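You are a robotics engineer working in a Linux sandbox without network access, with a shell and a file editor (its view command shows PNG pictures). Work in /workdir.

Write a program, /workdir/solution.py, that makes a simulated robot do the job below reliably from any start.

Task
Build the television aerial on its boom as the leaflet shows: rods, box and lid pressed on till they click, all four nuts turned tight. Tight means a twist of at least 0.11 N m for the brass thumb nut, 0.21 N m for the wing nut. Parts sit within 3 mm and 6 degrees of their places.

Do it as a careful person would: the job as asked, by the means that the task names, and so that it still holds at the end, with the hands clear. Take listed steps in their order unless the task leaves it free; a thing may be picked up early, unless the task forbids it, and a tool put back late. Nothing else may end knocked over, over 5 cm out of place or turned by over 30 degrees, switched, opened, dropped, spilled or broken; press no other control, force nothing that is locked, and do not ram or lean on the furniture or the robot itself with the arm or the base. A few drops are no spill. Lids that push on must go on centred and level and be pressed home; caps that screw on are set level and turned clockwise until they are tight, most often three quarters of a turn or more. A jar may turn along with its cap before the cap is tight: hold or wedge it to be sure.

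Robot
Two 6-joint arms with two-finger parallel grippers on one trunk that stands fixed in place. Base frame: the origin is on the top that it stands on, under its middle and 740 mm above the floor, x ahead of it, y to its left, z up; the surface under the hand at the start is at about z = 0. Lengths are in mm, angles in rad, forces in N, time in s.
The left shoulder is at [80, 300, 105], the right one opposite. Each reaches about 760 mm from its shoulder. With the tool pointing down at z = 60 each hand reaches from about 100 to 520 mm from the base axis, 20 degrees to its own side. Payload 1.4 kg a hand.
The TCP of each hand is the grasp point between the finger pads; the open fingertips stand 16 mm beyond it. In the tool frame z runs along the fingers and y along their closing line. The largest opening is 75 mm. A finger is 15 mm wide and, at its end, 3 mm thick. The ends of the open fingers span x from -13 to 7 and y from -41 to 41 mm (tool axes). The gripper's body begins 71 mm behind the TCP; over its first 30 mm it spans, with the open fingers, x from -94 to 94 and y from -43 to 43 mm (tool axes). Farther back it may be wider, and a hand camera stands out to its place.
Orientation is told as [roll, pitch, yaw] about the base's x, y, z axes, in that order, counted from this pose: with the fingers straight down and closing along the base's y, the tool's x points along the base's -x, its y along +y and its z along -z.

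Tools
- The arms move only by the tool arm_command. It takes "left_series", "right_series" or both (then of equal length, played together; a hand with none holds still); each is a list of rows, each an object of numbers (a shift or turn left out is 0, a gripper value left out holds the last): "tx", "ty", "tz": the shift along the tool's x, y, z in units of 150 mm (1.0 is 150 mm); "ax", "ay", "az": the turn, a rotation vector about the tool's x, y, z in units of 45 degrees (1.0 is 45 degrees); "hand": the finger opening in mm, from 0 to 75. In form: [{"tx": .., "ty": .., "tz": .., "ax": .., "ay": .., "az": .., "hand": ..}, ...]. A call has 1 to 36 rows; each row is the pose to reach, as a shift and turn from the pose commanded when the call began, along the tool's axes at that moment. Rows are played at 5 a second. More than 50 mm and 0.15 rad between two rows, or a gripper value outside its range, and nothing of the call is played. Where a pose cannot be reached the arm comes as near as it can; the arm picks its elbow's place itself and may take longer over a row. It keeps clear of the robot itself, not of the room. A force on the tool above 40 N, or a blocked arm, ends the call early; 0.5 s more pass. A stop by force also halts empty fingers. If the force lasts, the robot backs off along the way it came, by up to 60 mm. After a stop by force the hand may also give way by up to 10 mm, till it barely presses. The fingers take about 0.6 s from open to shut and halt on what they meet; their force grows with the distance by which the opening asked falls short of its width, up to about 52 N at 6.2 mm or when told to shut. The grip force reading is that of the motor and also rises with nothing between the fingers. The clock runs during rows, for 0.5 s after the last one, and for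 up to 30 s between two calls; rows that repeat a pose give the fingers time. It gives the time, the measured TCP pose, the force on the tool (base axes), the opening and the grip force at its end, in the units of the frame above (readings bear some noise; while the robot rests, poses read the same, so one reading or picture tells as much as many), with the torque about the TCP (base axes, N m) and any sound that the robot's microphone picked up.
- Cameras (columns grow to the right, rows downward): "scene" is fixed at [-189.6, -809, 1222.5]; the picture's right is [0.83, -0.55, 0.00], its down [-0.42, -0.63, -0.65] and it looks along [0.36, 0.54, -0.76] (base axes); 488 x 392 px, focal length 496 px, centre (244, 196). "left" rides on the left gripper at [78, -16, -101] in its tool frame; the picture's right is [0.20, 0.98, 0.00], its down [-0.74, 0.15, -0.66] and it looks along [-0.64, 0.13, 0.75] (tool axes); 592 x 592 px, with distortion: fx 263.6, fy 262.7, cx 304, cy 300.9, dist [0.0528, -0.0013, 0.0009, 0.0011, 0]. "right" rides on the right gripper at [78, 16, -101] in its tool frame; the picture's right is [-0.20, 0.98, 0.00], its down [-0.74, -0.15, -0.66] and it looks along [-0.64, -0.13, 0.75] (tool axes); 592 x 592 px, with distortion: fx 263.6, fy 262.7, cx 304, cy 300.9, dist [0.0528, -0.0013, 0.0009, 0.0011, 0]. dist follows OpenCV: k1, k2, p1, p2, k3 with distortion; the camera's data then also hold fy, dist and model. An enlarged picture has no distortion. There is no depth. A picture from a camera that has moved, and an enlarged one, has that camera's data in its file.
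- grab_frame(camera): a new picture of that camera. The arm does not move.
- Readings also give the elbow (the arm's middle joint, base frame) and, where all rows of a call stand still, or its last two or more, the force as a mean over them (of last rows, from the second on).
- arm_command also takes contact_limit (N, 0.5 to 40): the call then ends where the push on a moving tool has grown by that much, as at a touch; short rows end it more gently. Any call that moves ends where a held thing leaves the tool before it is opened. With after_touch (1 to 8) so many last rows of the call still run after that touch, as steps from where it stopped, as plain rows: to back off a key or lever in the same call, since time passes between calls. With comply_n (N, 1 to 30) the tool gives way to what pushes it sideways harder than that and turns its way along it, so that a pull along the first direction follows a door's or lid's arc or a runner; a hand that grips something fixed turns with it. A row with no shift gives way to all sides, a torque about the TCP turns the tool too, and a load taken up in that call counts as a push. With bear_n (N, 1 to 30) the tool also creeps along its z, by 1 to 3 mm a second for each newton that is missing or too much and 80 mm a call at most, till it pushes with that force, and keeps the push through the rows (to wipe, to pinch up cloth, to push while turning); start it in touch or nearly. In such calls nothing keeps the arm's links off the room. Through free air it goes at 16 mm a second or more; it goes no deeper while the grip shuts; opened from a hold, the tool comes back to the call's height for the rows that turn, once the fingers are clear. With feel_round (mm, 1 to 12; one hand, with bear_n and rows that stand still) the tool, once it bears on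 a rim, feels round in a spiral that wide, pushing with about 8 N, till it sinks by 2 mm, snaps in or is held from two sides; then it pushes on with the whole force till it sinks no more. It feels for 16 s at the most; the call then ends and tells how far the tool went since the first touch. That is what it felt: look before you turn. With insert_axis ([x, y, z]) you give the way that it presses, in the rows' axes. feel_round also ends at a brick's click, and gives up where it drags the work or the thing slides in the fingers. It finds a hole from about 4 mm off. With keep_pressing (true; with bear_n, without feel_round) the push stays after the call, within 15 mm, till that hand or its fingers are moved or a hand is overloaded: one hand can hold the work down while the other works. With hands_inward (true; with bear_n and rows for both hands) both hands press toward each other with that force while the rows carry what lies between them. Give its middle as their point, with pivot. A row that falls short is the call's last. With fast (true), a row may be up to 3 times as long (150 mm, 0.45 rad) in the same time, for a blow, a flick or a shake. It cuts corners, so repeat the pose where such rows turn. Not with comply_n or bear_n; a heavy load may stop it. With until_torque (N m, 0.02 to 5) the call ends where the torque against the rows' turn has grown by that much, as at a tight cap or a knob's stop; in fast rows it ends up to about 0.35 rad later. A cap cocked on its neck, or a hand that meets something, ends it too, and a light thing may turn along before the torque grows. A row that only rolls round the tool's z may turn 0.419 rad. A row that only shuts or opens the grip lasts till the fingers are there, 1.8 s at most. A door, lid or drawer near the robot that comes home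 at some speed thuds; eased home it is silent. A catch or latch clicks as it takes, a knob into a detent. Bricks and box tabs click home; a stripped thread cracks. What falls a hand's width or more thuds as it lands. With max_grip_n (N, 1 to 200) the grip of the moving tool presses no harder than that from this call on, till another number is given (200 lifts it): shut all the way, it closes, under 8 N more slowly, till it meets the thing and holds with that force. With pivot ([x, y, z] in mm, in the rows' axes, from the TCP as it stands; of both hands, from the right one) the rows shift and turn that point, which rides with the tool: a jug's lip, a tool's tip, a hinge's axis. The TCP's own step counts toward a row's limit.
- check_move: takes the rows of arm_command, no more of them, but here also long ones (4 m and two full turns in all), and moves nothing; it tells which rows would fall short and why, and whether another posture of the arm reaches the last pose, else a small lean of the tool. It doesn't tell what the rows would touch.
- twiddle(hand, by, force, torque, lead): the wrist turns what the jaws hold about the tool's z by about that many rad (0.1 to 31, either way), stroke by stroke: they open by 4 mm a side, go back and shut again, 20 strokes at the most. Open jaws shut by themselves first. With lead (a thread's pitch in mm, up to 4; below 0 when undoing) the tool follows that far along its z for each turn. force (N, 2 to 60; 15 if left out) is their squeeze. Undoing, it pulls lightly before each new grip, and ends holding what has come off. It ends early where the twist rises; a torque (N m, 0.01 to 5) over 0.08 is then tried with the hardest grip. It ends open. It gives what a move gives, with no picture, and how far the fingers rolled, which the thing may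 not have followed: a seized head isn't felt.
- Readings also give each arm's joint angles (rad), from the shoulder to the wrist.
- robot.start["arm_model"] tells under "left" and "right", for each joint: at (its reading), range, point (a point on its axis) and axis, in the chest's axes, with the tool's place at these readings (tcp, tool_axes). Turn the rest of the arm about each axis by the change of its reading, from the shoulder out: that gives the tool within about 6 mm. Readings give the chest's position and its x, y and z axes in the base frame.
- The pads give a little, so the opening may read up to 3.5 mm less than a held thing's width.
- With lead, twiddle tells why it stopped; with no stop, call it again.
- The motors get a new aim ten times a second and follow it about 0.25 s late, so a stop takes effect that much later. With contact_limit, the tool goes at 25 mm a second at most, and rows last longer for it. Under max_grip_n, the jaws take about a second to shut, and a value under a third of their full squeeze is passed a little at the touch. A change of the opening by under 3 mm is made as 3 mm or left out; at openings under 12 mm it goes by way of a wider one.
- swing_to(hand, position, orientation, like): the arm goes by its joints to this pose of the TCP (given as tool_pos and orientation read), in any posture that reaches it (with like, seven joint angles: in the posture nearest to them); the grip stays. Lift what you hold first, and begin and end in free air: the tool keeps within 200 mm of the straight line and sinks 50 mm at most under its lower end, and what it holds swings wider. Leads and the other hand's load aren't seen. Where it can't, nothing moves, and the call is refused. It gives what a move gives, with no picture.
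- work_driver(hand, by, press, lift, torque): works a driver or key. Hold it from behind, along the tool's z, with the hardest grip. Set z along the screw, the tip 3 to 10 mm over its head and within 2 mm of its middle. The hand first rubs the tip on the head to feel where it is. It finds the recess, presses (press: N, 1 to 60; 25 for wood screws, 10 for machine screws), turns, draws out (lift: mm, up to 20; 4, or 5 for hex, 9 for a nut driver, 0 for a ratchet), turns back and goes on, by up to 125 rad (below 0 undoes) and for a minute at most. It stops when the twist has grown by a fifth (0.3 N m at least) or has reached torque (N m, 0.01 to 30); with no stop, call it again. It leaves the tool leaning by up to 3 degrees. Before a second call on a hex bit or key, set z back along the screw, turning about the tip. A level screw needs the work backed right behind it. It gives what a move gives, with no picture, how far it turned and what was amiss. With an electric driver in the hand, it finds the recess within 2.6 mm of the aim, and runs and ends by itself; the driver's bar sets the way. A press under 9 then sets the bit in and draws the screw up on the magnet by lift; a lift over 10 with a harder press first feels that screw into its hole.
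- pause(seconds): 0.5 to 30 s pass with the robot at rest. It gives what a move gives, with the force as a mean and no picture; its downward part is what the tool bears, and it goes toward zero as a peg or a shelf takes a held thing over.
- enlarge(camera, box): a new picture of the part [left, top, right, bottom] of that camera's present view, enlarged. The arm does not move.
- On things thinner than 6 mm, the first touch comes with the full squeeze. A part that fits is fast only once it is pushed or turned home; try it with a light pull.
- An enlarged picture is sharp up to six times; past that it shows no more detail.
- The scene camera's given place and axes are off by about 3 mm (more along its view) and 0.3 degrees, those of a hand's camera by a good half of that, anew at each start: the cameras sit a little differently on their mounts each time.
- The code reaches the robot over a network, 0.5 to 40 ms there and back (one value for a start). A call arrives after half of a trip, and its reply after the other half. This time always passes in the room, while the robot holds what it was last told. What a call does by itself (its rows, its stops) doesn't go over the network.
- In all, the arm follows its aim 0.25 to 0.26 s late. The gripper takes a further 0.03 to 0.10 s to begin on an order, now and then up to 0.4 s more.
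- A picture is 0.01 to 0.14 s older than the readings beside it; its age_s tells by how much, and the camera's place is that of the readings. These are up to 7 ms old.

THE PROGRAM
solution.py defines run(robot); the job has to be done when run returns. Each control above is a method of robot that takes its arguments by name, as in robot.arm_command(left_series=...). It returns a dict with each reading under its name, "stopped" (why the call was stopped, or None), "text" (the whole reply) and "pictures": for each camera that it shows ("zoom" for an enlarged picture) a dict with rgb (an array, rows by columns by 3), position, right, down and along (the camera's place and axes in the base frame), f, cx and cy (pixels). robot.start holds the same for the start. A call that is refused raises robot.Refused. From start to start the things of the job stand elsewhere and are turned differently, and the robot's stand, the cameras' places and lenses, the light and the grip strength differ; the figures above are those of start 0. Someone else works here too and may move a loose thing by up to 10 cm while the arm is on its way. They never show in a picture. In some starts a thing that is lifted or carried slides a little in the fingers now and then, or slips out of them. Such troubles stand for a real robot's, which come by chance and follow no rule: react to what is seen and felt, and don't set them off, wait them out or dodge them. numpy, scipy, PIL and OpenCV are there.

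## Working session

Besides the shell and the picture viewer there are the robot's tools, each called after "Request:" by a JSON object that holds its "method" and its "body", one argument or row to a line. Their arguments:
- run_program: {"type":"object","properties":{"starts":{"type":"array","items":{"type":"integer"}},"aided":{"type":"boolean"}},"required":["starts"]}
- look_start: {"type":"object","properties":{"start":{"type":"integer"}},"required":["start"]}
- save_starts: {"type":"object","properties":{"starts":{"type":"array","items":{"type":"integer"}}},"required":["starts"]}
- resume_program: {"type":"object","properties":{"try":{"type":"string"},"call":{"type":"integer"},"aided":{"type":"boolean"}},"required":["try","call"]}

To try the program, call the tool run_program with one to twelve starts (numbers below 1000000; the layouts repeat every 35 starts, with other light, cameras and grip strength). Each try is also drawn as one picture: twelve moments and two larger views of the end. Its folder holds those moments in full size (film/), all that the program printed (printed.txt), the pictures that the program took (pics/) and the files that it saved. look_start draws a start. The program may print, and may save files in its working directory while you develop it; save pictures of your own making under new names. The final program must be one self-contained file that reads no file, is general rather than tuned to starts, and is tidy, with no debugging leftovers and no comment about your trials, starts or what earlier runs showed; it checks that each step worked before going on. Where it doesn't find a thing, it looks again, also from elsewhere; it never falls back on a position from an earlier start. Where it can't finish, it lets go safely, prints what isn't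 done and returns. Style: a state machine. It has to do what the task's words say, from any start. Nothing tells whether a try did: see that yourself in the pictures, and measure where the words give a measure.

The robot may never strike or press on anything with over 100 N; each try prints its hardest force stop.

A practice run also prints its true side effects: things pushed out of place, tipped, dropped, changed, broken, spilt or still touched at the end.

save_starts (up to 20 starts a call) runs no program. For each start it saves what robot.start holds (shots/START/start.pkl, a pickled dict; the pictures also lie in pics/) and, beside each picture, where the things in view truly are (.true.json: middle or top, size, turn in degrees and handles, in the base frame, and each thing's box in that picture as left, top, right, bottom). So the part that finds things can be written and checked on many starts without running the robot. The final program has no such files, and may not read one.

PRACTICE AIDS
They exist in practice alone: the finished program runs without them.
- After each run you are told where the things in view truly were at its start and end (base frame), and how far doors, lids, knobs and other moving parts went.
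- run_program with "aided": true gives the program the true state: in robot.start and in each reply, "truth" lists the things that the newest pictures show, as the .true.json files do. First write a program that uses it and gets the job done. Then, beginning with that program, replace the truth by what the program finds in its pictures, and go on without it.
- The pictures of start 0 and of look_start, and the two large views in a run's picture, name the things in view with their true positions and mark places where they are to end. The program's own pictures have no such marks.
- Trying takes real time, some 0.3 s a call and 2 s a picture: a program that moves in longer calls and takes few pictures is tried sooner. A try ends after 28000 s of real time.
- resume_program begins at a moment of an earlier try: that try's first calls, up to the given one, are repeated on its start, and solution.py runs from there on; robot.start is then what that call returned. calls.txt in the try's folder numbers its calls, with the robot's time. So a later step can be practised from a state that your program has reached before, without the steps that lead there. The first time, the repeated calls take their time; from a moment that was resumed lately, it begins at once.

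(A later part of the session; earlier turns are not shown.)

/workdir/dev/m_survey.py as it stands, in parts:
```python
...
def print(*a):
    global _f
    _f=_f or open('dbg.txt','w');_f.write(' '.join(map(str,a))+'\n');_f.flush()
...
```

```bash
cd /workdir && cat src/c_vision.py src/d_arm.py
```

```text
# ---------------------------------------------------------------------------
# Pictures, and fitting a shape's edges to them
# ---------------------------------------------------------------------------

class View:
    """One picture, with its lens and the pose of its camera in the base frame."""

    def __init__(self, picture):
        self.rgb = np.asarray(picture["rgb"], np.uint8)
        self.size = np.array(self.rgb.shape[1::-1])
        self.f = np.array([picture["f"], picture.get("fy", picture["f"])])
        self.centre = np.array([picture["cx"], picture["cy"]]) - 0.5
        self.dist = np.array(picture.get("dist", np.zeros(5)), float)
        axes = np.array([picture["right"], picture["down"], picture["along"]]).T
        self.pose = pose(picture["position"], Rotation.from_matrix(axes).as_matrix())
        smooth = np.log(cv2.GaussianBlur(self.rgb.astype(np.float32), (0, 0), 0.9) + 14)
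        self.colour = cv2.transform(smooth, np.float32([[.3, .5, .2], [1, -1, 0], [.5, .5, -1]]))

    def pixels(self, C):
        """Pixels of points given in the camera's frame."""
        k1, k2, p1, p2, _ = self.dist
        depth = np.maximum(C[..., 2], 1.0)
        x, y = C[..., 0] / depth, C[..., 1] / depth
        r2 = np.minimum(x * x + y * y, 6.0)
        k = 1 + r2 * (k1 + k2 * r2)
        return np.stack([x * k + 2 * p1 * x * y + p2 * (r2 + 2 * x * x),
                         y * k + 2 * p2 * x * y + p1 * (r2 + 2 * y * y)], -1) * self.f + self.centre

    def project(self, P):
        return self.pixels(carry(inv(self.pose), P))

    def rays(self, uv):
        """Directions in the base frame of the given pixels."""
        uv = np.asarray(uv, float)
        C = np.concatenate([(uv - self.centre) / self.f, np.ones(uv.shape[:-1] + (1,))], -1)
        for _ in range(8):
            C[..., :2] += 0.85 * (uv - self.pixels(C)) / self.f
        return C @ self.pose[:3, :3].T

    def inside(self, uv, border=0):
        return np.all((uv >= border) & (uv <= self.size - 1 - border), axis=-1)

    def edge_field(self, shrink):
        """Cosine and sine of twice the gradient's angle, faded out where there is no clear edge."""
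        small = cv2.resize(self.colour, None, fx=shrink, fy=shrink, interpolation=cv2.INTER_AREA)
        gx, gy = cv2.Sobel(small, cv2.CV_32F, 1, 0) / 8, cv2.Sobel(small, cv2.CV_32F, 0, 1) / 8
        xx, xy, yy = (gx * gx).sum(2), (gx * gy).sum(2), (gy * gy).sum(2)
        return cv2.GaussianBlur(np.dstack([xx - yy, 2 * xy]) / (xx + yy + 0.03 ** 2)[..., None], (0, 0), 0.8)

    def read(self, uv, image=None):
        uv = np.ascontiguousarray(uv, np.float32)
        flat = cv2.remap(self.colour if image is None else image, uv.reshape(len(uv), -1, 2), None,
                         cv2.INTER_LINEAR, borderMode=cv2.BORDER_REPLICATE)
        return flat.reshape(uv.shape[:-1] + (-1,))


@dataclass
class Outline:
    """Points on the visible edges of a shape, with their directions, in the shape's frame."""
    points: np.ndarray
    ways: np.ndarray
    tones: np.ndarray
    inward: np.ndarray


def outline(shape, T, view, blockers=(), count=300):
    """Sample the edges that the view shows of the shape at pose T, save those behind blockers."""
    eye = carry(inv(T), view.pose[:3, 3])
    a, b, n1, n2 = (shape.edges[:, i:i + 3] for i in (0, 3, 6, 9))
    front1, front2 = (np.einsum("ij,ij->i", n, eye - a) / np.linalg.norm(eye - a, axis=1) for n in (n1, n2))
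    rim = (front1 > 0) != (front2 > 0)
    shown = np.flatnonzero(rim | ((np.minimum(front1, front2) > 0.05) & (shape.edges[:, 12] > 0)))
    to_camera = inv(view.pose) @ T
    a, b = a[shown], b[shown]
    span = np.linalg.norm(np.cross(b - a, (a + b) / 2 - eye), axis=1) / np.linalg.norm((a + b) / 2 - eye, axis=1)
    span *= shape.edges[shown, 13]
    ends = np.cumsum(span + 1e-9)
    at = (np.arange(8 * count) + 0.5) * ends[-1] / (8 * count)
    k = np.searchsorted(ends, at)
    P = b[k] + (a[k] - b[k]) * ((ends[k] - at) / (span[k] + 1e-9))[:, None]
    C = carry(to_camera, P)
    keep = np.flatnonzero((C[:, 2] > 25) & view.inside(view.pixels(C), 5))
    if len(keep):
        weight = np.cumsum(1 / C[keep, 2])
        keep = keep[np.unique(np.searchsorted(weight, (np.arange(count) + 0.5) * weight[-1] / count))]
        keep = keep[~shape.hides(P[keep], eye)]
    for other, place in blockers:
        M = inv(place) @ T
        keep = keep[~other.hides(carry(M, P[keep]), carry(M, eye), 0.5)]
    k = k[keep]
    ways = (b - a)[k] / np.linalg.norm((b - a)[k], axis=1, keepdims=True)
    return Outline(P[keep], ways, shape.tones[shown[k]], -(n1 + n2)[shown[k]] * rim[shown[k], None])


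def trace(line, T, view):
    """Pixels and unit normals of an outline at pose T, and the pixels to a millimetre."""
    M = inv(view.pose) @ T
    C = carry(M, line.points)
    uv = view.pixels(C)
    way = view.pixels(C + 0.2 * line.ways @ M[:3, :3].T) - uv
    way /= np.linalg.norm(way, axis=1, keepdims=True) + 1e-12
    return uv, np.c_[-way[:, 1], way[:, 0]], view.f[0] / C[:, 2]


def contrast(view, uv, normal, reach):
    """Offsets along each normal, and the strength of the edge at each of them."""
    offsets = np.arange(-reach - 1, reach + 2.0)
    spots = uv[:, None] + offsets[None, :, None] * normal[:, None]
    side = 1.5 * np.c_[normal[:, 1], -normal[:, 0]][:, None]
    profile = (view.read(spots - side) + view.read(spots) + view.read(spots + side)) / 3
    return offsets[1:-1], np.linalg.norm(profile[:, 2:] - profile[:, :-2], axis=2) / 2


def edge_offsets(view, uv, normal, spread):
    """Offset (px) of the likeliest edge near each point, and how clear that edge is (0 to 1)."""
    offsets, strength = contrast(view, uv, normal, int(min(3 * spread.max() + 2, 60)))
    mid = strength[:, 1:-1]
    clear = mid ** 2 / (mid ** 2 + 0.03 ** 2) * ((mid >= strength[:, :-2]) & (mid > strength[:, 2:]))
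    best = np.argmax(clear * mid ** 0.4 * np.exp(-0.5 * (offsets[1:-1] / spread[:, None]) ** 2), axis=1)
    i = np.arange(len(uv))
    low, top, high = strength[i, best], strength[i, best + 1], strength[i, best + 2]
    fine = np.clip(0.5 * (high - low) / np.maximum(2 * top - low - high, 1e-6), -0.5, 0.5)
    return offsets[best + 1] + fine, clear[i, best]


def slopes(line, T, view, normal):
    """How far each outline point moves along its normal (px) for a nudge of the pose."""
    arm = line.points @ T[:3, :3].T
    C = carry(inv(view.pose), arm + T[:3, 3])
    uv = view.pixels(C)
    g = np.stack([np.einsum("ij,ij->i", view.pixels(C + 0.1 * e) - uv, normal) for e in view.pose[:3, :3]], 1) / 0.1
    return np.c_[g, np.cross(arm, g)]


@dataclass
class Fit:
    pose: np.ndarray
    score: float            # share of the outline that lies on clear edges
    seen: int               # number of outline points
    info: np.ndarray        # information matrix of a nudge, from the pictures alone


def trust(shift_mm, turn_deg, axes=np.eye(3)):
    """Information matrix of a nudge with these standard deviations along the given axes."""
    sigma = np.r_[np.broadcast_to(shift_mm, 3), np.broadcast_to(turn_deg, 3) * DEG]
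    both = np.kron(np.eye(2), axes)
    return both @ np.diag(sigma ** -2.0) @ both.T


def fit(shape, start, views, prior, blockers=(), spreads=(1.5, 1.0, 0.6, 0.35, 0.2, 0.2), expected=None, count=300):
    """Move the shape from its start pose until its edges lie on those of the views.

    The spreads (mm) tell how far an edge is sought in each round; the prior ties the result to the
    expected pose."""
    T, expected = start, start if expected is None else expected
    result = Fit(T, 0.0, 0, np.zeros((6, 6)))
    for i, spread in enumerate(spreads):
        if i % 2 == 0:
            lines = [(view, outline(shape, T, view, blockers, count)) for view in views]
        rows = []
        for view, line in lines:
            if len(line.points) > 3:
                uv, normal, scale = trace(line, T, view)
                width = np.hypot(spread * scale, 0.7)
                offset, clear = edge_offsets(view, uv, normal, width)
                sigma = np.hypot(0.06 * scale, 0.25) * math.sqrt(count / 25)
                rows.append(np.c_[slopes(line, T, view, normal), offset, clear, width, sigma])
        if not rows:
            break
        rows = np.vstack(rows)
        J, (offset, clear, width, sigma) = rows[:, :6], rows[:, 6:].T
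        d = np.zeros(6)
        for tight in (2.0, 1.3, 1.0, 0.8):
            good = clear / (1 + ((offset - J @ d) / (tight * width)) ** 2) ** 2
            info = (J.T * (good / sigma ** 2)) @ J
            d = np.linalg.solve(info + prior, J.T @ (good * offset / sigma ** 2) + prior @ gap(T, expected))
        T = nudge(T, d)
        result = Fit(T, float(np.mean(clear * (np.abs(offset - J @ d) < 1.2 * width))), len(rows), info)
    return result


def match(line, poses, view, spread):
    """For each pose, the share of the outline that lies on edges, give or take spread (mm)."""
    M = inv(view.pose) @ np.array(poses)
    C = np.einsum("kij,nj->kni", M[:, :3, :3], line.points) + M[:, None, :3, 3]
    uv = view.pixels(C)
    way = view.pixels(C + 0.2 * np.einsum("kij,nj->kni", M[:, :3, :3], line.ways)) - uv
    way /= np.linalg.norm(way, axis=2, keepdims=True) + 1e-12
    shrink = min(1.0, 1.5 * np.median(C[..., 2]) / (spread * view.f[0]))
    across = view.read((uv + 0.5) * shrink - 0.5, view.edge_field(shrink))
    return np.mean((way[..., 1] ** 2 - way[..., 0] ** 2) * across[..., 0] - 2 * way[..., 0] * way[..., 1] * across[..., 1], 1)


def slide(shape, starts, view, reach, blockers=(), count=160, keep=3):
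    """Shift the shape across the view, by up to reach mm from each start, to where its edges match best."""
    eye = view.pose[:3, 3]
    scale = view.f[0] / carry(inv(view.pose), starts[0][:3, 3])[2]
    shrink = min(1.0, 24 / (reach * scale))
    n = int(reach * scale * shrink) + 1
    windows = [np.lib.stride_tricks.sliding_window_view(np.pad(m, n + 2), (2 * n + 1, 2 * n + 1))
               for m in cv2.split(view.edge_field(shrink))]
    dy, dx = np.mgrid[-n:n + 1, -n:n + 1]
    found = []
    for T in starts:
        line = outline(shape, T, view, blockers, count)
        if len(line.points) < 10:
            continue
        uv, normal, _ = trace(line, T, view)
        u, v = np.rint((uv + 0.5) * shrink - 0.5).astype(int).T + 2
        score = (np.tensordot(normal[:, 0] ** 2 - normal[:, 1] ** 2, windows[0][v, u], 1)
                 + np.tensordot(2 * normal[:, 0] * normal[:, 1], windows[1][v, u], 1)) / len(uv)
        score *= 1 - 0.15 * (dx ** 2 + dy ** 2) / n ** 2
        best = np.argmax(score)
        middle = uv.mean(0)
        was, now = view.rays([middle, middle + np.array([dx.flat[best], dy.flat[best]]) / shrink])
        swing = pose(eye, rot(cross(unit(was), unit(now)))) @ pose(-eye)
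        found.append((score.flat[best], swing @ T))
    return sorted(found, key=lambda item: -item[0])[:keep]


def seek(shape, expected, view, covariance, blockers=(), count=400):
    """Fit a shape whose pose is known within this covariance, from the likeliest of many starts."""
    line = outline(shape, expected, view, blockers, 200)
    if len(line.points) < 10:
        return Fit(expected, 0.0, 0, np.zeros((6, 6)))
    middle = carry(expected, line.points.mean(0))
    to_middle, ray = lever(middle - expected[:3, 3]), unit(middle - view.pose[:3, 3])
    there = to_middle @ covariance @ to_middle.T
    across = np.eye(3) - np.outer(ray, ray)
    reach = 1.7 * math.sqrt(np.linalg.eigvalsh(across @ there[:3, :3] @ across)[-1])
    spin, step = 1.5 * math.sqrt(ray @ there[3:, 3:] @ ray), 1.5 / line.points.std(0).max()
    turned = [pose(middle) @ turn(ray, k * step) @ pose(-middle) @ expected
              for k in range(-int(spin / step), int(spin / step) + 1)]
    starts = [expected] + [T for _, T in slide(shape, turned, view, max(reach, 1.5), blockers)]
    first = min(max(reach / 3, 1.0), 4.0)
    fits = [fit(shape, T, [view], np.linalg.inv(covariance), blockers, np.geomspace(first, 0.25, 8), expected, count)
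            for T in starts]
    return max(fits, key=lambda found: found.score)


# ---------------------------------------------------------------------------
# An arm: its kinematics, the errors of its readings, and moving it in spite of friction
# ---------------------------------------------------------------------------

LINKS = np.array([(0, 0, 0), (20, 0, 105), (0, 0, 264), (-60, 0, 245), (0, 0, 74), (0, 0, 0)], float)
WRIST_TO_TCP = np.array([44.0, 0.0, 166.4])
STIFFNESS = np.array([80, 80, 80, 10, 10, 10.0])                    # N m / rad
PLAY = np.array([0.13, 0.06, 0.03, 0.025, 0.07, 0.05]) * DEG        # between a motor and its link
# Errors of the readings: six joint zeros (rad), the base's place (mm), and four joints' sag (rad / N m).
ERROR_MEAN = np.r_[np.zeros(9), np.array([0.08, 0.0, 0.44, 0.45]) * DEG]
ERROR_SPREAD = np.r_[np.array([1, 1, 1, 2.5, 2.5, 2.5]) * DEG, 5, 5, 4, np.array([0.04, 0.06, 0.15, 0.3]) * DEG]


class Trouble(Exception):
    """A step has not gone as planned."""


def turns_about(axis, angles):
    """Rotation matrices about the x, y or z axis (0, 1 or 2)."""
    i, j = (axis + 1) % 3, (axis + 2) % 3
    R = np.zeros(np.shape(angles) + (3, 3))
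    R[..., axis, axis] = 1
    R[..., i, i] = R[..., j, j] = np.cos(angles)
    R[..., j, i] = np.sin(angles)
    R[..., i, j] = -np.sin(angles)
    return R


class Kinematics:
    """All methods take one posture or pose, or a stack of them."""

    def __init__(self, model, chest):
        joints = [0, 1, 3, 4, 5, 6]
        self.base = np.r_[np.add(model["point"][0], chest)[:2], 0.0]
        self.mirror = math.copysign(1, self.base[1])
        self.limits = np.array(model["range"])[joints].T
        self.signs = np.array([-self.mirror, 1, 1, 1, -self.mirror, -self.mirror])
        self.errors = ERROR_MEAN.copy()

    def chain(self, q):
        """The tool's pose as the robot reckons it, and each joint's place and axis."""
        angles = (q - np.array([0, 0, 0, 0, math.pi / 2, 0])) * self.signs
        R, p, places, axes = np.eye(3), self.base + np.zeros(q.shape[:-1] + (3,)), [], []
        for i, axis in enumerate((2, 1, 1, 1, 0, 2)):
            p = p + R @ LINKS[i]
            R = R @ turns_about(axis, angles[..., i])
            places.append(p)
            axes.append(R[..., axis] * self.signs[i])
        T = np.zeros(q.shape[:-1] + (4, 4))
        T[..., :3, :3], T[..., :3, 3], T[..., 3, 3] = R, p + R @ WRIST_TO_TCP, 1
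        return T, np.stack(places, -2), np.stack(axes, -2)

    def jacobian(self, q):
        T, places, axes = self.chain(q)
        return np.concatenate([np.cross(axes, T[..., None, :3, 3] - places), axes], -1).swapaxes(-1, -2)

    def weight_torques(self, q):
        """Torques (N m) of the arm's own weight on its four middle joints."""
        T, places, axes = self.chain(q)
        ends = np.concatenate([places[..., 2:, :], T[..., None, :3, 3]], -2)
        middles, masses = (places[..., 1:, :] + ends) / 2, np.array([1.2, 1.0, 0.4, 0.4, 0.7])
        moments = [np.einsum("k,...kj->...j", masses[i:], middles[..., i:, :] - places[..., i + 1, None, :])
                   for i in range(4)]
        return np.sum(np.cross(np.stack(moments, -2), -9.81e-3 * Z) * axes[..., 1:5, :], -1)

    def bend(self, q):
        """True joint angles less the read ones."""
        bend = self.errors[:6] + np.zeros_like(q)
        bend[..., 1:5] += self.errors[9:] * self.weight_torques(q)
        return bend

    def pose_at(self, q):
        """The tool's true pose at these readings."""
        T = self.chain(q + self.bend(q))[0]
        T[..., :3, 3] += self.errors[6:9]
        return T

    def error_slopes(self, q):
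        """The tool's nudge for a unit of each error."""
        J = self.jacobian(q + self.bend(q))
        return np.c_[J, np.eye(6, 3), J[:, 1:5] * self.weight_torques(q)]

    def solve(self, T):
        """The readings at which the tool truly has this pose, and their margin to the joints' ends (rad)."""
        R = T[..., :3, :3]
        x, y, z = np.moveaxis(T[..., :3, 3] - R @ WRIST_TO_TCP - self.base - self.errors[6:9], -1, 0)
        azimuth = np.arctan2(y, x)
        R = turns_about(2, -azimuth) @ R
        pitch = np.arctan2(R[..., 0, 2], R[..., 2, 2]) % (2 * math.pi)
        out = np.hypot(x, y) - LINKS[4, 2] * np.sin(pitch) - LINKS[1, 0]
        up = z - LINKS[4, 2] * np.cos(pitch) - LINKS[1, 2]
        upper, fore = norm(LINKS[2]), norm(LINKS[3])
        stretch = (out ** 2 + up ** 2 - upper ** 2 - fore ** 2) / (2 * upper * fore)
        fold = np.arccos(np.clip(stretch, -1, 1))
        shoulder = np.arctan2(out, up) - np.arctan2(fore * np.sin(fold), upper + fore * np.cos(fold))
        elbow = fold - math.atan2(LINKS[3, 0], LINKS[3, 2])
        q = np.stack([azimuth, shoulder, elbow, pitch - shoulder - elbow, -np.arcsin(np.clip(R[..., 1, 2], -1, 1)),
                      np.arctan2(R[..., 1, 0], R[..., 1, 1])], -1) * self.signs
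        q[..., 4] += math.pi / 2
        q -= self.bend(q - self.bend(q))
        margin = np.minimum(q - self.limits[0], self.limits[1] - q).min(-1)
        return q, np.minimum(margin, np.minimum(1.5 * (0.985 - stretch), shoulder + 0.75))


def line_between(A, B, step_mm=30.0, step_rad=0.1):
    """Poses along the straight way from A to B, without A."""
    d = gap(A, B)
    n = max(1, math.ceil(max(norm(d[:3]) / step_mm, norm(d[3:]) / step_rad)))
    return np.array([nudge(A, d * k / n) for k in range(1, n + 1)])


class Arm(Kinematics):
    """The motors stop short of their aim by their friction, so each row leads its goal by that much."""

    def __init__(self, robot, side):
        super().__init__(robot.start["arm_model"][side], robot.start["chest position"])
        self.robot, self.side = robot, side
        self.mount = CAMERA[side]
        self.friction = np.array([4.5, 13, 11, 12, 11, 9]) * 1e-3
        self.droop = np.zeros(6)
        self.slack = np.zeros(6)              # on which side of its play each link is, -1 to 1
        self.motors = None
        self.note(robot.start)
        self.aim, self.aim_known = self.motors.copy(), False
        self.hand = self.opening

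    def note(self, reply):
        """Take over the readings of a reply."""
        motors = np.array(reply[self.side + "_joint angles"])[[0, 1, 3, 4, 5, 6]]
        if self.motors is not None:
            self.slack = np.clip(self.slack + (motors - self.motors) / PLAY, -1, 1)
        self.motors, self.q = motors, motors - PLAY * self.slack
        self.pose = self.pose_at(self.q)
        self.opening = reply[self.side + "_finger_gap"]
        self.force = np.array(reply.get(self.side + "_mean force", reply[self.side + "_contact_force"]))
        self.reply = reply

    def call(self, tool, **arguments):
        try:
            reply = getattr(self.robot, tool)(**arguments)
        except self.robot.Refused as refusal:
            raise Trouble(f"{tool} was refused: {refusal}") from refusal
        if self.side + "_joint angles" in reply:
            self.note(reply)
        return reply

    def send(self, aims, hand=None, **options):
        """Play these joint aims as rows.  Returns why the robot stopped early, or None."""
        for first in range(0, len(aims), 36):
            chunk = np.array(aims[first:first + 36])
            rows = []
            for T in inv(self.chain(self.aim)[0]) @ self.chain(chunk)[0]:
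                numbers = np.r_[T[:3, 3] / 150, rotvec(T[:3, :3]) / (45 * DEG)]
                rows.append(dict(zip(("tx", "ty", "tz", "ax", "ay", "az"), numbers.tolist())))
            if hand is not None:
                rows[0]["hand"] = self.hand = float(hand)
            stopped = self.call("arm_command", **{self.side + "_series": rows}, **options)["stopped"]
            self.aim = chunk[-1]
            if stopped:
                self.aim, self.aim_known = self.motors.copy(), False
                return stopped
        return None

    def anchor(self):
        """Give the robot an absolute aim, where the arm is now.  Only for free air."""
        aim = np.clip(self.motors, self.limits[0] + 0.02, self.limits[1] - 0.02)
        T = self.chain(aim)[0]
        self.call("swing_to", hand=self.side, position=T[:3, 3].tolist(), like=np.insert(aim, 2, 0).tolist(),
                  orientation=Rotation.from_matrix(T[:3, :3] @ DOWN).as_euler("xyz").tolist())
        self.aim, self.aim_known = aim, True

    def follow(self, path, push=None, free=False, **options):
        """Go through these postures.  push gives a force (N) to bear with, for all rows or for each."""
        path = np.atleast_2d(path)
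        pushes = np.broadcast_to(np.zeros(3) if push is None else push, (len(path), 3))
        loads = np.einsum("kij,ki->kj", self.jacobian(path)[:, :3], pushes) / 1000 / STIFFNESS
        held, way, aims = self.q.copy(), np.zeros(6), []
        for q, load in zip(path, loads):
            moves = np.abs(q - held) > 1.1e-3
            way[moves], held[moves] = np.sign(q - held)[moves], q[moves]
            aims.append(held + way * (self.friction + PLAY) + load - self.droop)
        rest = aims[-1] - way * self.friction
        before, rows = self.aim, []
        for aim in aims + [aims[-1], rest]:
            aim = np.clip(aim, self.limits[0] + 0.003, self.limits[1] - 0.003)
            distance, angle = apart(*self.chain(np.array([before, aim]))[0])
            n = 1 + int(max(distance / 44, angle / 0.13))
            rows += [before + (aim - before) * k / n for k in range(1, n + 1)]
            before = aim
        start = self.q
        stopped = self.send(rows, **options)
        if free and self.aim_known:
            miss = self.q - path[-1]
            if np.abs(miss).max() > 0.035:
                self.aim_known = False
            else:
                far = np.abs(path[-1] - (path[-3] if len(path) > 2 else start)) > 0.01
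                self.friction = np.clip(self.friction - 0.15 * far * way * miss, 0.002, 0.04)
                self.droop += 0.15 * far * miss
        return stopped

    def glide(self, T, step_mm=30.0, step_rad=0.1, **options):
        """Take the tool to a pose along a straight line."""
        path, margin = self.solve(line_between(self.pose, T, step_mm, step_rad))
        if margin.min() < -0.03:
            raise Trouble("a pose is out of reach")
        return self.follow(path, **options)

    def settle(self, T, within=0.5, tries=3):
        """Correct what is left between the tool and a pose close by."""
        for _ in range(tries):
            distance, angle = apart(self.pose, T)
            if distance < within and angle < 0.01:
                break
            self.glide(T)

    def grip(self, opening, **options):
        """Open or shut the fingers, and give them time to get there."""
        self.send([self.aim] * 4, hand=opening, **options)

    def look(self, points=None, border=1.15):
        """A picture of the hand's camera; enlarged round these points, if any are given."""
        box_px = None if points is None else self.frame_round(points, border)
        if box_px is None:
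            view = View(self.call("grab_frame", camera=self.side)["pictures"][self.side])
        else:
            view = View(self.call("enlarge", camera=self.side, box=box_px)["pictures"]["zoom"])
        view.pose = self.pose @ self.mount
        return view

    def frame_round(self, points, border):
        """The square part of the picture that holds these points, or None if that is most of it."""
        uv = self.lens.pixels(carry(inv(self.pose @ self.mount), points))
        low, high = np.clip(uv.min(0), 0, self.lens.size), np.clip(uv.max(0), 0, self.lens.size)
        side = max(border * (high - low).max(), self.lens.size[0] / 6)
        if side > 0.75 * self.lens.size[0]:
            return None
        corner = np.clip((low + high - side) / 2, 0, self.lens.size - side)
        return [int(v) for v in (*corner, *(corner + side))]

    def lens(self):
        return View(self.robot.start["pictures"][self.side])
```

```bash
cd /workdir && cat src/e_room.py src/f_calib.py src/h_cell.py dev/m_survey.py dev/env.py dev/build.py
```

```text
# ---------------------------------------------------------------------------
# Obstacles, as maps of heights, and ways between them
# ---------------------------------------------------------------------------

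WORK_AREA = ((-265, 435), (-505, 600))       # the table's free part, in the boom's frame
PARKED = np.array([-1.1, -0.1, 1.35, 1.2, math.pi / 2, 0.0])


class Heights:
    """The height of the obstacles over each square millimetre, with each widened by a margin."""
    CORNER, SIZE = np.array([-300, -1200]), (1300, 2400)

    def __init__(self, solids, margin):
        self.cells = np.zeros(self.SIZE, np.int16)
        for points in sorted(solids, key=lambda p: p[:, 2].max()):
            rim = cv2.convexHull(np.rint((points[:, :2] - self.CORNER)[:, ::-1] * 8).astype(np.int32))
            top = math.ceil(points[:, 2].max() - 0.3)
            cv2.fillConvexPoly(self.cells, rim, top, shift=3)
            cv2.polylines(self.cells, [rim], True, top, round(2 * margin), shift=3)

    def above(self, P):
        """How far each point lies above the obstacles."""
        i, j = np.moveaxis(np.clip(np.rint(P[..., :2] - self.CORNER), 0, np.subtract(self.SIZE, 1)).astype(int), -1, 0)
        return P[..., 2] - self.cells[i, j]

    def clearance(self, points, poses):
        """The least height of the points above the obstacles, at each of the poses."""
        return self.above(points @ poses[..., :3, :3].swapaxes(-1, -2) + poses[..., None, :3, 3]).min(-1)


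def solids_of(shape, T):
    return [carry(T, piece.points) for piece in shape.pieces]


def slab(xs, ys, top):
    return np.array([(x, y, top) for x in xs for y in ys], float)


def furniture(boom, leaflet):
    """What stands round the work: the cradle, the leaflet, the wall, and other people's kits."""
    (_, back), (right, left) = WORK_AREA
    room = [slab((back + 25, 700), (-1500, 1500), 900),
            slab((-130, back), (right - 30, -1500), 70), slab((230, back), (right - 200, -1500), 300),
            slab((-300, back), (left + 130, 1500), 170), slab((230, back), (left + 130, 1500), 300)]
    stand = [slab((x, 190), (-217, 217), (x + 14) * 265 / 142) for x in range(-4, 140, 10)]
    return ([carry(boom, points) for points in room] + [carry(leaflet, points) for points in stand]
            + solids_of(BOOM, boom) + solids_of(STEP, boom))


class Obstacles:
    """What one arm has to keep clear of while the other is parked."""

    def __init__(self, arm, solids):
        self.arm = arm
        x, y, _ = arm.base
        solids = solids + [circle((x, y, 150), Z, 48), circle((x, -y, 450), Z, 70),
                           slab((x - 70, x + 230), (-y * 1.2, -y * 2.3), 550), slab((-200, 55), (-90, 90), 500),
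                           slab((x - 40, x + 40), (y - 102, y + 102), 8), slab((x - 40, x + 40), (-y - 102, -y + 102), 8)]
        self.tight, self.loose = Heights(solids, 1.5), Heights(solids, 9)

    def bulk_clearance(self, q, T, opening):
        """Of the hand's body, the wrist and the forearm."""
        places = self.arm.chain(q)[1]
        spine = np.stack([places[..., 3, :] + (places[..., 2, :] - places[..., 3, :]) * t for t in (0, 0.3, 0.6)], -2)
        round_it = np.array([(0, 0, -40), (35, 0, -20), (-35, 0, -20), (0, 40, -20), (0, -40, -20)])
        links = self.loose.above(spine[..., None, :] + round_it).min((-1, -2))
        return np.minimum(links, self.loose.clearance(hand_points(round(opening))[1], T))

    def near_clearance(self, q, T, opening):
        """The hand's clearance where the fingers are meant to work close to things."""
        return np.minimum(self.tight.clearance(hand_points(round(opening))[0], T), self.bulk_clearance(q, T, opening) - 2)

    def far_clearance(self, q, T, opening, load=None):
        """The clearance of the hand, and of the points that it carries, for moving about."""
        points = hand_points(round(opening))[0][::3]
        points = points if load is None else np.r_[points, load]
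        return np.minimum(self.loose.clearance(points, T), self.bulk_clearance(q, T, opening))

    def way_to(self, goal, opening, load=None):
        """Postures that lead to the goal, by way of leaning the arm back as far as needed."""
        arm, best = self.arm, None
        ends = np.array([arm.q, goal])
        needed = np.minimum(self.far_clearance(ends, arm.pose_at(ends), opening, load) - 2, 15)
        for leans in sorted(itertools.product((0, 0.12, 0.3, 0.55), repeat=2), key=sum):
            for folded in (False, True):
                over = ends.copy()
                over[:, 1] = np.maximum(over[:, 1] - leans, np.minimum(over[:, 1], -0.45))
                middle = [np.r_[q[0], PARKED[1:4], q[4:]] for q in over] if folded else []
                path = joint_path(arm, [ends[0], over[0], *middle, over[1], ends[1]], 10)
                T = arm.pose_at(path)
                from_ends = np.linalg.norm(T[:, None, :3, 3] - T[[0, -1], :3, 3], axis=2)
                wanted = np.minimum((needed + 0.25 * from_ends).min(1), 15)
                short = (wanted - self.far_clearance(path, T, opening, load)).max() + (folded and sum(leans) < 0.6)
                if best is None or short < best[0]:
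                    best = short, [ends[0], over[0], *middle, over[1], ends[1]]
                if short <= 0:
                    return joint_path(arm, best[1], 36)
        if best[0] > 10:
            raise Trouble("there is no clear way")
        return joint_path(arm, best[1], 36)


def joint_path(kinematics, corners, step_mm):
    """Postures between the corners, so close that no point of the hand moves much more than a step."""
    path = []
    for a, b in zip(corners, corners[1:]):
        T = kinematics.chain(np.linspace(a, b, 5))[0]
        moves = np.array([apart(A, B) for A, B in zip(T, T[1:])]).max(0) * 4
        path += list(np.linspace(a, b, 1 + math.ceil(max(moves[0], 330 * moves[1]) / step_mm))[1:])
    return np.array(path or [corners[-1]])


def tool_axes(heading, lean=0.0, roll=0.0, side_lean=0.0):
    """The tool pointing down, rolled about itself, then leaned outward along the heading."""
    return rot(Z * heading) @ rot(-Y * lean) @ rot(X * side_lean) @ rot(Z * roll) @ DOWN


# ---------------------------------------------------------------------------
# Finding the boom, and learning from it how far the arms' readings are off
# ---------------------------------------------------------------------------

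JOINT_NOISE = 0.09 * DEG


def scan_table(shape, view, xs, ys, step):
    """Where on the table, between these bounds, an upright and unturned shape matches the view best."""
    found = [(0.0, shift(xs[0], ys[0], 0))]
    for middle in range(int(ys[0]) + 25, int(ys[1]), 50):
        line = outline(shape, shift(np.mean(xs), middle, 0), view, count=400)
        poses = [shift(x, y, 0) for x in np.arange(*xs, step) for y in np.arange(middle - 25, middle + 25, step)]
        if len(line.points) > 100:
            scores = match(line, poses, view, step)
            found.append((scores.max(), poses[np.argmax(scores)]))
    start = max(found, key=lambda item: item[0])[1]
    result = fit(shape, start, [view], trust((10, 10, 2), (0.2, 0.2, 1.5)), spreads=step * np.geomspace(1.2, 0.3, 6))
    return level(result.pose), result.score


def scene_view(robot, points=None):
    """A picture of the scene camera; enlarged round these points, if any are given."""
    if points is None:
        return View(robot.grab_frame(camera="scene")["pictures"]["scene"])
    lens = View(robot.start["pictures"]["scene"])
    uv = np.clip(lens.project(points), 0, lens.size)
    size = lens.size * max(np.max(np.ptp(uv, axis=0) / lens.size), 1 / 6)
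    corner = np.clip((uv.min(0) + uv.max(0) - size) / 2, 0, lens.size - size)
    return View(robot.enlarge(camera="scene", box=[int(v) for v in (*corner, *(corner + size))])["pictures"]["zoom"])


def find_boom(robot):
    """The boom's rough pose from the scene camera, and how well it matches there."""
    station = Shape(*boom_items(slender=0.15), *STEP.pieces)
    x, y, _ = scan_table(station, scene_view(robot), (200, 460), (-500, 500), 5)[0][:3, 3]
    view = scene_view(robot, slab((x - 60, x + 60), (y - 380, y + 450), 0))
    return scan_table(station, view, (x - 30, x + 30), (y - 150, y + 150), 2.5)


def level(T):
    """The pose on the table that is nearest to T."""
    return pose((*T[:2, 3], 0), rot(Z * math.atan2(T[1, 0], T[0, 0])))


def mount_camera(arm):
    """Find where the camera sits on the hand, from the way that it sees the open fingers."""
    arm.grip(75)
    shape = fingers(round(arm.opening, 1))
    view = arm.look(carry(arm.pose, shape.points[shape.points[:, 2] > -20]), 1.25)
    view.pose = CAMERA[arm.side]
    found = max((fit(shape, start, [view], trust(2, 0.17), spreads=(3, 2, 1.5, 1, 0.6, 0.3, 0.2), expected=np.eye(4))
                 for start in [np.eye(4)] + [T for _, T in slide(shape, [np.eye(4)], view, 7)]), key=lambda f: f.score)
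    if found.score > 0.6:
        arm.mount = inv(found.pose) @ CAMERA[arm.side]
    return found.score > 0.6


class Calibration:
    """Least squares over both arms' errors and the boom's place on the table."""

    def __init__(self, arms, boom):
        self.arms, self.boom, self.sightings = arms, boom, []
        self.mean = np.r_[ERROR_MEAN, ERROR_MEAN, boom[:2, 3], math.atan2(boom[1, 0], boom[0, 0])]
        self.spread = np.r_[ERROR_SPREAD, ERROR_SPREAD, 10, 10, 0.7 * DEG]
        self.values, self.covariance = self.mean.copy(), np.diag(self.spread ** 2)

    def slopes(self, arm, q):
        """How the boom, as seen from this posture, departs from its pose with each unknown, and by noise."""
        to_boom = lever(self.boom[:3, 3] - arm.pose_at(q)[:3, 3])
        own = to_boom @ arm.error_slopes(q)
        A = np.zeros((6, len(self.values)))
        first = self.arms.index(arm) * len(ERROR_MEAN)
        A[:, first:first + len(ERROR_MEAN)], A[:, -3:] = own, -np.eye(6)[:, [0, 1, 5]]
        return A, JOINT_NOISE ** 2 * own[:, :6] @ own[:, :6].T + to_boom @ np.linalg.inv(trust(0.3, 0.05)) @ to_boom.T

    def doubt(self, arm):
        """Covariance of the boom's pose as this arm's camera would see it now."""
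        A, noise = self.slopes(arm, arm.q)
        return A @ self.covariance @ A.T + noise

    def sight(self, arm, view):
        """Find the boom in a view and add that to what is known.  Returns whether it was found."""
        doubt = self.doubt(arm)
        prior = np.linalg.inv(4 * doubt)
        found = seek(BOOM, self.boom, view, 4 * doubt, [(gripper(round(arm.opening)), arm.pose)])
        if found.score < 0.55 or found.seen < 150:
            return False
        info = found.info + 0.02 * prior
        seen = nudge(self.boom, np.linalg.solve(info, (found.info + prior) @ gap(self.boom, found.pose)))
        self.sightings.append((arm, arm.q, inv(arm.pose) @ seen, np.linalg.inv(info)))
        self.solve()
        return True

    def solve(self):
        for _ in range(3):
            H, g = np.diag(self.spread ** -2.0), (self.mean - self.values) / self.spread ** 2
            for arm, q, seen, covariance in self.sightings:
                A, noise = self.slopes(arm, q)
                miss, W = gap(arm.pose_at(q) @ seen, self.boom), np.linalg.inv(covariance + noise)
                left = miss if len(self.sightings) > 8 else 0 * miss
                W = W / (1 + left @ W @ left / 30)
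                H, g = H + A.T @ W @ A, g + A.T @ W @ miss
            self.covariance = np.linalg.inv(H)
            self.values = self.values + self.covariance @ g
            self.boom = pose((*self.values[-3:-1], 0), rot(Z * self.values[-1]))
            for arm, errors in zip(self.arms, np.split(self.values[:-3], 2)):
                arm.errors = errors
                arm.note(arm.reply)


# ---------------------------------------------------------------------------
# The work place: both arms, what is known of the room, and where to look from
# ---------------------------------------------------------------------------

SIGHT_LINE = unit([-0.2, 0.0, 1.0])          # tool axes: the middle of what the hand leaves free of its picture


class Cell:
    """One arm works at a time, while the other is parked."""

    def __init__(self, robot):
        self.robot = robot
        self.arms = [Arm(robot, "left"), Arm(robot, "right")]
        self.boom = self.leaflet = self.active = None
        self.parts, self.clutter = [], []
        self._maps = {}

    def obstacles(self, arm, without=None):
        things = [(part.kind.shape, part.pose) for part in self.parts if part is not without and not part.held]
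        key = (arm.side, self.boom.tobytes(), len(self.clutter), b"".join(T.tobytes() for _, T in things))
        if key not in self._maps:
            if len(self._maps) > 5:
                del self._maps[next(iter(self._maps))]
            solids = [points for shape, T in things for points in solids_of(shape, T)]
            self._maps[key] = Obstacles(arm, solids + furniture(self.boom, self.leaflet) + self.clutter)
        return self._maps[key]

    def park_both(self):
        """From the start, before anything is known: up first, then out to the side."""
        for arm in self.arms:
            arm.anchor()
            arm.follow(joint_path(arm, [arm.q, np.r_[arm.q[0], PARKED[1:]], PARKED], 36), free=True)

    def park(self):
        if self.active:
            self.travel(self.active, PARKED)
            self.active = None

    def travel(self, arm, goal, load=None):
        """Take an arm through free air to a posture."""
        if self.active is not arm:
            self.park()
            self.active = arm
        if not arm.aim_known:
            arm.anchor()
        for _ in range(3):
            stopped = arm.follow(self.obstacles(arm).way_to(goal, arm.opening, load), free=True)
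            if stopped:
                raise Trouble(f"the {arm.side} arm was stopped on its way: {stopped}")
            if arm.aim_known:
                return
            arm.anchor()

    def viewpoints(self, arm, target, distance, rolls=(-1.6, -0.8, 0, 0.8, 1.6), leans=np.arange(-0.4, 1.0, 0.13),
                   side_leans=(-0.6, -0.3, 0, 0.3, 0.6)):
        """Postures from which the camera sees the target, each with the slant of its line of sight."""
        heading = math.atan2(*(target - arm.base)[1::-1])
        R = np.array([tool_axes(heading, *angles) for angles in itertools.product(leans, rolls, side_leans)])
        rays = R @ SIGHT_LINE
        T = np.tile(np.eye(4), (len(R), 1, 1))
        T[:, :3, :3], T[:, :3, 3] = R, target - distance * rays - R @ arm.mount[:3, 3]
        q, margin = arm.solve(T)
        q, T, rays = q[margin > 0.05], T[margin > 0.05], rays[margin > 0.05]
        around = self.obstacles(arm)
        open_line = around.tight.above(target - np.arange(90, distance, 15)[:, None, None] * rays).min(0) > 0
        good = open_line & (around.far_clearance(q, T, 75) > 20)
        return q[good], np.arccos(-rays[good, 2])

    def face(self, target, distances, arms=None, unlike=()):
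        """Bring a camera to look at the target, from another side than the given camera places."""
        best = None
        for arm, distance in itertools.product(arms or self.arms, distances):
            q, slant = self.viewpoints(arm, target, distance)
            if len(q):
                cost = slant + 0.08 * np.abs(q - arm.q).sum(1) + 0.15 * (arm is not self.active) + distance / 500
                rays = arm.pose_at(q)[:, :3, :3] @ SIGHT_LINE
                for place in unlike:
                    cost += np.maximum(0, 0.6 - np.linalg.norm(rays - unit(target - place), axis=1)) * 3
                if best is None or cost.min() < best[0]:
                    best = cost.min(), arm, q[np.argmin(cost)]
        if best is None:
            raise Trouble("no camera can be brought to look there")
        self.travel(*best[1:])
        return best[1]

    def calibrate(self):
        """Look at the boom from postures that differ as much as they can, until the errors are known."""
        calibration = Calibration(self.arms, self.boom)
        for arm in self.arms:
            choices = np.vstack([self.viewpoints(arm, carry(self.boom, (0, y, 25)), distance, (-1.7, -0.8, 0, 0.8, 1.7),
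                                                 np.arange(-0.3, 0.7, 0.15), (-0.4, 0, 0.4))[0]
                                 for y in (-230, -80, 80, 230) for distance in (190, 250)])
            choices = choices[np.linspace(0, len(choices) - 1, 150).astype(int)]
            found = 0
            for attempt in range(14):
                gains = []
                for q in choices:
                    A, noise = calibration.slopes(arm, q)
                    seen = np.linalg.inv(trust(0.3, (0.05, 0.4, 0.05)))
                    gains.append(np.linalg.slogdet(np.eye(6) + A @ calibration.covariance @ A.T @ np.linalg.inv(noise + seen))[1])
                self.travel(arm, choices[np.argmax(gains)])
                choices = np.delete(choices, np.argmax(gains), 0)
                if attempt == 0:
                    mount_camera(arm)
                found += calibration.sight(arm, arm.look())
                self.boom = calibration.boom
                if found >= 8:
                    break
            else:
                raise Trouble(f"the {arm.side} camera does not find the boom")
        return calibration

    def tiles(self):
        """Middles of the squares in which the table is searched."""
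        (near, far), (right, left) = WORK_AREA
        tiles = []
        for k, y in enumerate(np.linspace(left - 100, right + 100, 6)):
            for x in np.linspace(near + 110, far - 110, 4)[::(-1) ** k]:
                middle = carry(self.boom, (x, y, 0))
                behind, beside, _ = carry(inv(self.leaflet), middle)
                if behind < 0 or abs(beside) > 160:
                    tiles.append(middle)
        return tiles


# NOZ
import pickle,time
_f=None
def print(*a):
    global _f
    _f=_f or open('dbg.txt','w');_f.write(' '.join(map(str,a))+'\n');_f.flush()
np.set_printoptions(precision=2,suppress=True,linewidth=200)
def run(robot):
    t0=time.time();log=dict(views=[],cal=[],truth={})
    cell=Cell(robot);cell.park_both()
    def grab(r):
        for t in r.get('truth',[]) or []: log['truth'][(t['name'],tuple(t['centre']))]=t
    grab(robot.start)
    note=Arm.call
    def note2(self,*a,**k): r=note(self,*a,**k);grab(r);return r
    Arm.call=note2
    try:
        cell.boom,sc=find_boom(robot);print('boom',cell.boom[:3,3],sc,time.time()-t0)
        sv=scene_view(robot);log['scene']=sv.rgb
        cell.leaflet,sc=scan_table(LEAFLET,sv,(520,650),(-550,550),6);print('leaf',cell.leaflet[:3,3],sc)
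        sight=Calibration.sight
        def sight2(self,arm,view):
            p=arm.pose.copy();ok=sight(self,arm,view);log['cal'].append((arm.side,arm.q,view.rgb,ok))
            print(arm.side,ok,arm.q.round(2),gap(p,arm.pose).round(2),self.boom[:2,3].round(1),'%.0fs'%(time.time()-t0));return ok
        Calibration.sight=sight2
        cal=cell.calibrate()
        for arm,q,seen,cov in cal.sightings:
            T=arm.pose_at(q);print('res',(gap(T,cal.boom@inv(seen))/[1,1,1,DEG,DEG,DEG]).round(2))
        for arm in cell.arms: print(arm.side,(arm.errors/np.r_[[DEG]*6,1,1,1,[DEG]*4]).round(2),'fr',(arm.friction*1e3).round(1),'droop',(arm.droop*1e3).round(1),gap(CAMERA[arm.side],arm.mount).round(3))
        log.update(boom=cell.boom,leaflet=cell.leaflet,errors={a.side:a.errors for a in cell.arms},mount={a.side:a.mount for a in cell.arms})
        for m in cell.tiles():
            try: arm=cell.face(m,(300,360,430))
            except Trouble as e: print('tile',m,e);continue
            v=arm.look(m+slab((-125,125),(-135,135),0),1.0)
            log['views'].append((arm.side,arm.q,arm.pose,m,{k:x for k,x in vars(v).items() if k!='colour'}))
            print('tile',m.round(),arm.side,arm.q.round(2),v.f.round(),'%.0fs'%(time.time()-t0))
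        cell.park()
    finally: pickle.dump(log,open('log.pkl','wb'))
import sys,pickle,glob,time,json,os
sys.path.insert(0,'/workdir/dev')
for _f in sorted(glob.glob('/workdir/src/[a-y]_*.py')): exec(compile(open(_f).read(),_f,'exec'))
from vw import sheet
np.set_printoptions(precision=2,suppress=True,linewidth=160)
def draw(view,items,blockers=(),k=1,count=500,crop=None):
    im=cv2.resize(view.rgb,None,fx=k,fy=k,interpolation=cv2.INTER_CUBIC) if k!=1 else view.rgb.copy()
    cols=[(0,255,0),(255,0,255),(0,255,255),(255,0,0),(0,0,255)]
    for j,(shape,T) in enumerate(items):
        line=outline(shape,T,view,blockers,count)
        if len(line.points)==0: continue
        for u in (trace(line,T,view)[0]+.5)*k-.5: cv2.circle(im,(int(u[0]*16),int(u[1]*16)),14,cols[j%5],-1,cv2.LINE_AA,4)
    return im
def rectify(view,T,xs,ys,z,res):
    x,y=np.meshgrid(np.arange(*xs,res),np.arange(*ys,res))
    uv=view.project(carry(T,np.stack([x,y,x*0+z],-1)))
    return cv2.remap(view.rgb,uv.astype(np.float32),None,cv2.INTER_CUBIC)
def unpack(d):
    v=View.__new__(View);v.__dict__.update(d)
    w=View(dict(rgb=d['rgb'],f=1,cx=0,cy=0,right=X,down=Y,along=Z,position=Z));v.colour=w.colour;return v
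def lastrun(k=-1): return sorted(glob.glob('/workdir/runs/*'))[k]
import glob,sys
main=sys.argv[1] if len(sys.argv)>1 else None
parts=[open(f).read() for f in sorted(glob.glob('/workdir/src/[a-z]_*.py')) if not(main and '/z_' in f and 'NOZ' in open(main).read())]
if main: parts.append(open(main).read())
open('/workdir/solution.py','w').write(''.join(parts).rstrip()+'\n')
```

View /workdir/start0/pics/000_scene.png

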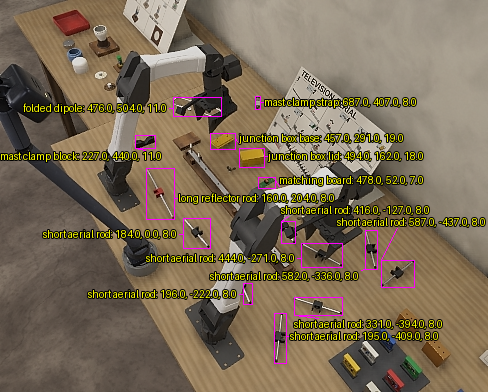

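```bash
cd /workdir && python dev/build.py dev/m_survey.py && ls runs runs/014_start1 && python - <<'E'
import pickle
l=pickle.load(open('runs/014_start1/log.pkl','rb'))
for k,t in list(l['truth'].items())[:3]: print(t)
print(len(l['truth']))
E
```

```text
runs:
002_start1
003_start0
004_start0
005_start0
006_start0
007_start0
008_start0
009_start1
010_start1
011_start1
012_start1
013_start1
014_start1

runs/014_start1:
calls.txt
dbg.txt
film
film.png
log.pkl
pics
printed.txt
solution.py
{'name': 'folded dipole', 'centre': [355.0, 268.0, 20.0], 'size': [49.0, 208.0, 28.0], 'yaw': -90.0, 'tilt': 0, 'foot_top_z': [6.0, 34.0]}
{'name': 'matching board', 'centre': [397.0, 129.0, 7.0], 'size': [22.0, 58.0, 13.0], 'yaw': 171.0, 'tilt': 0, 'foot_top_z': [0.0, 13.0]}
{'name': 'mast clamp block', 'centre': [693.0, 220.0, 11.0], 'size': [72.0, 20.0, 22.0], 'yaw': 133.0, 'tilt': 0, 'foot_top_z': [0.0, 22.0]}
21
```

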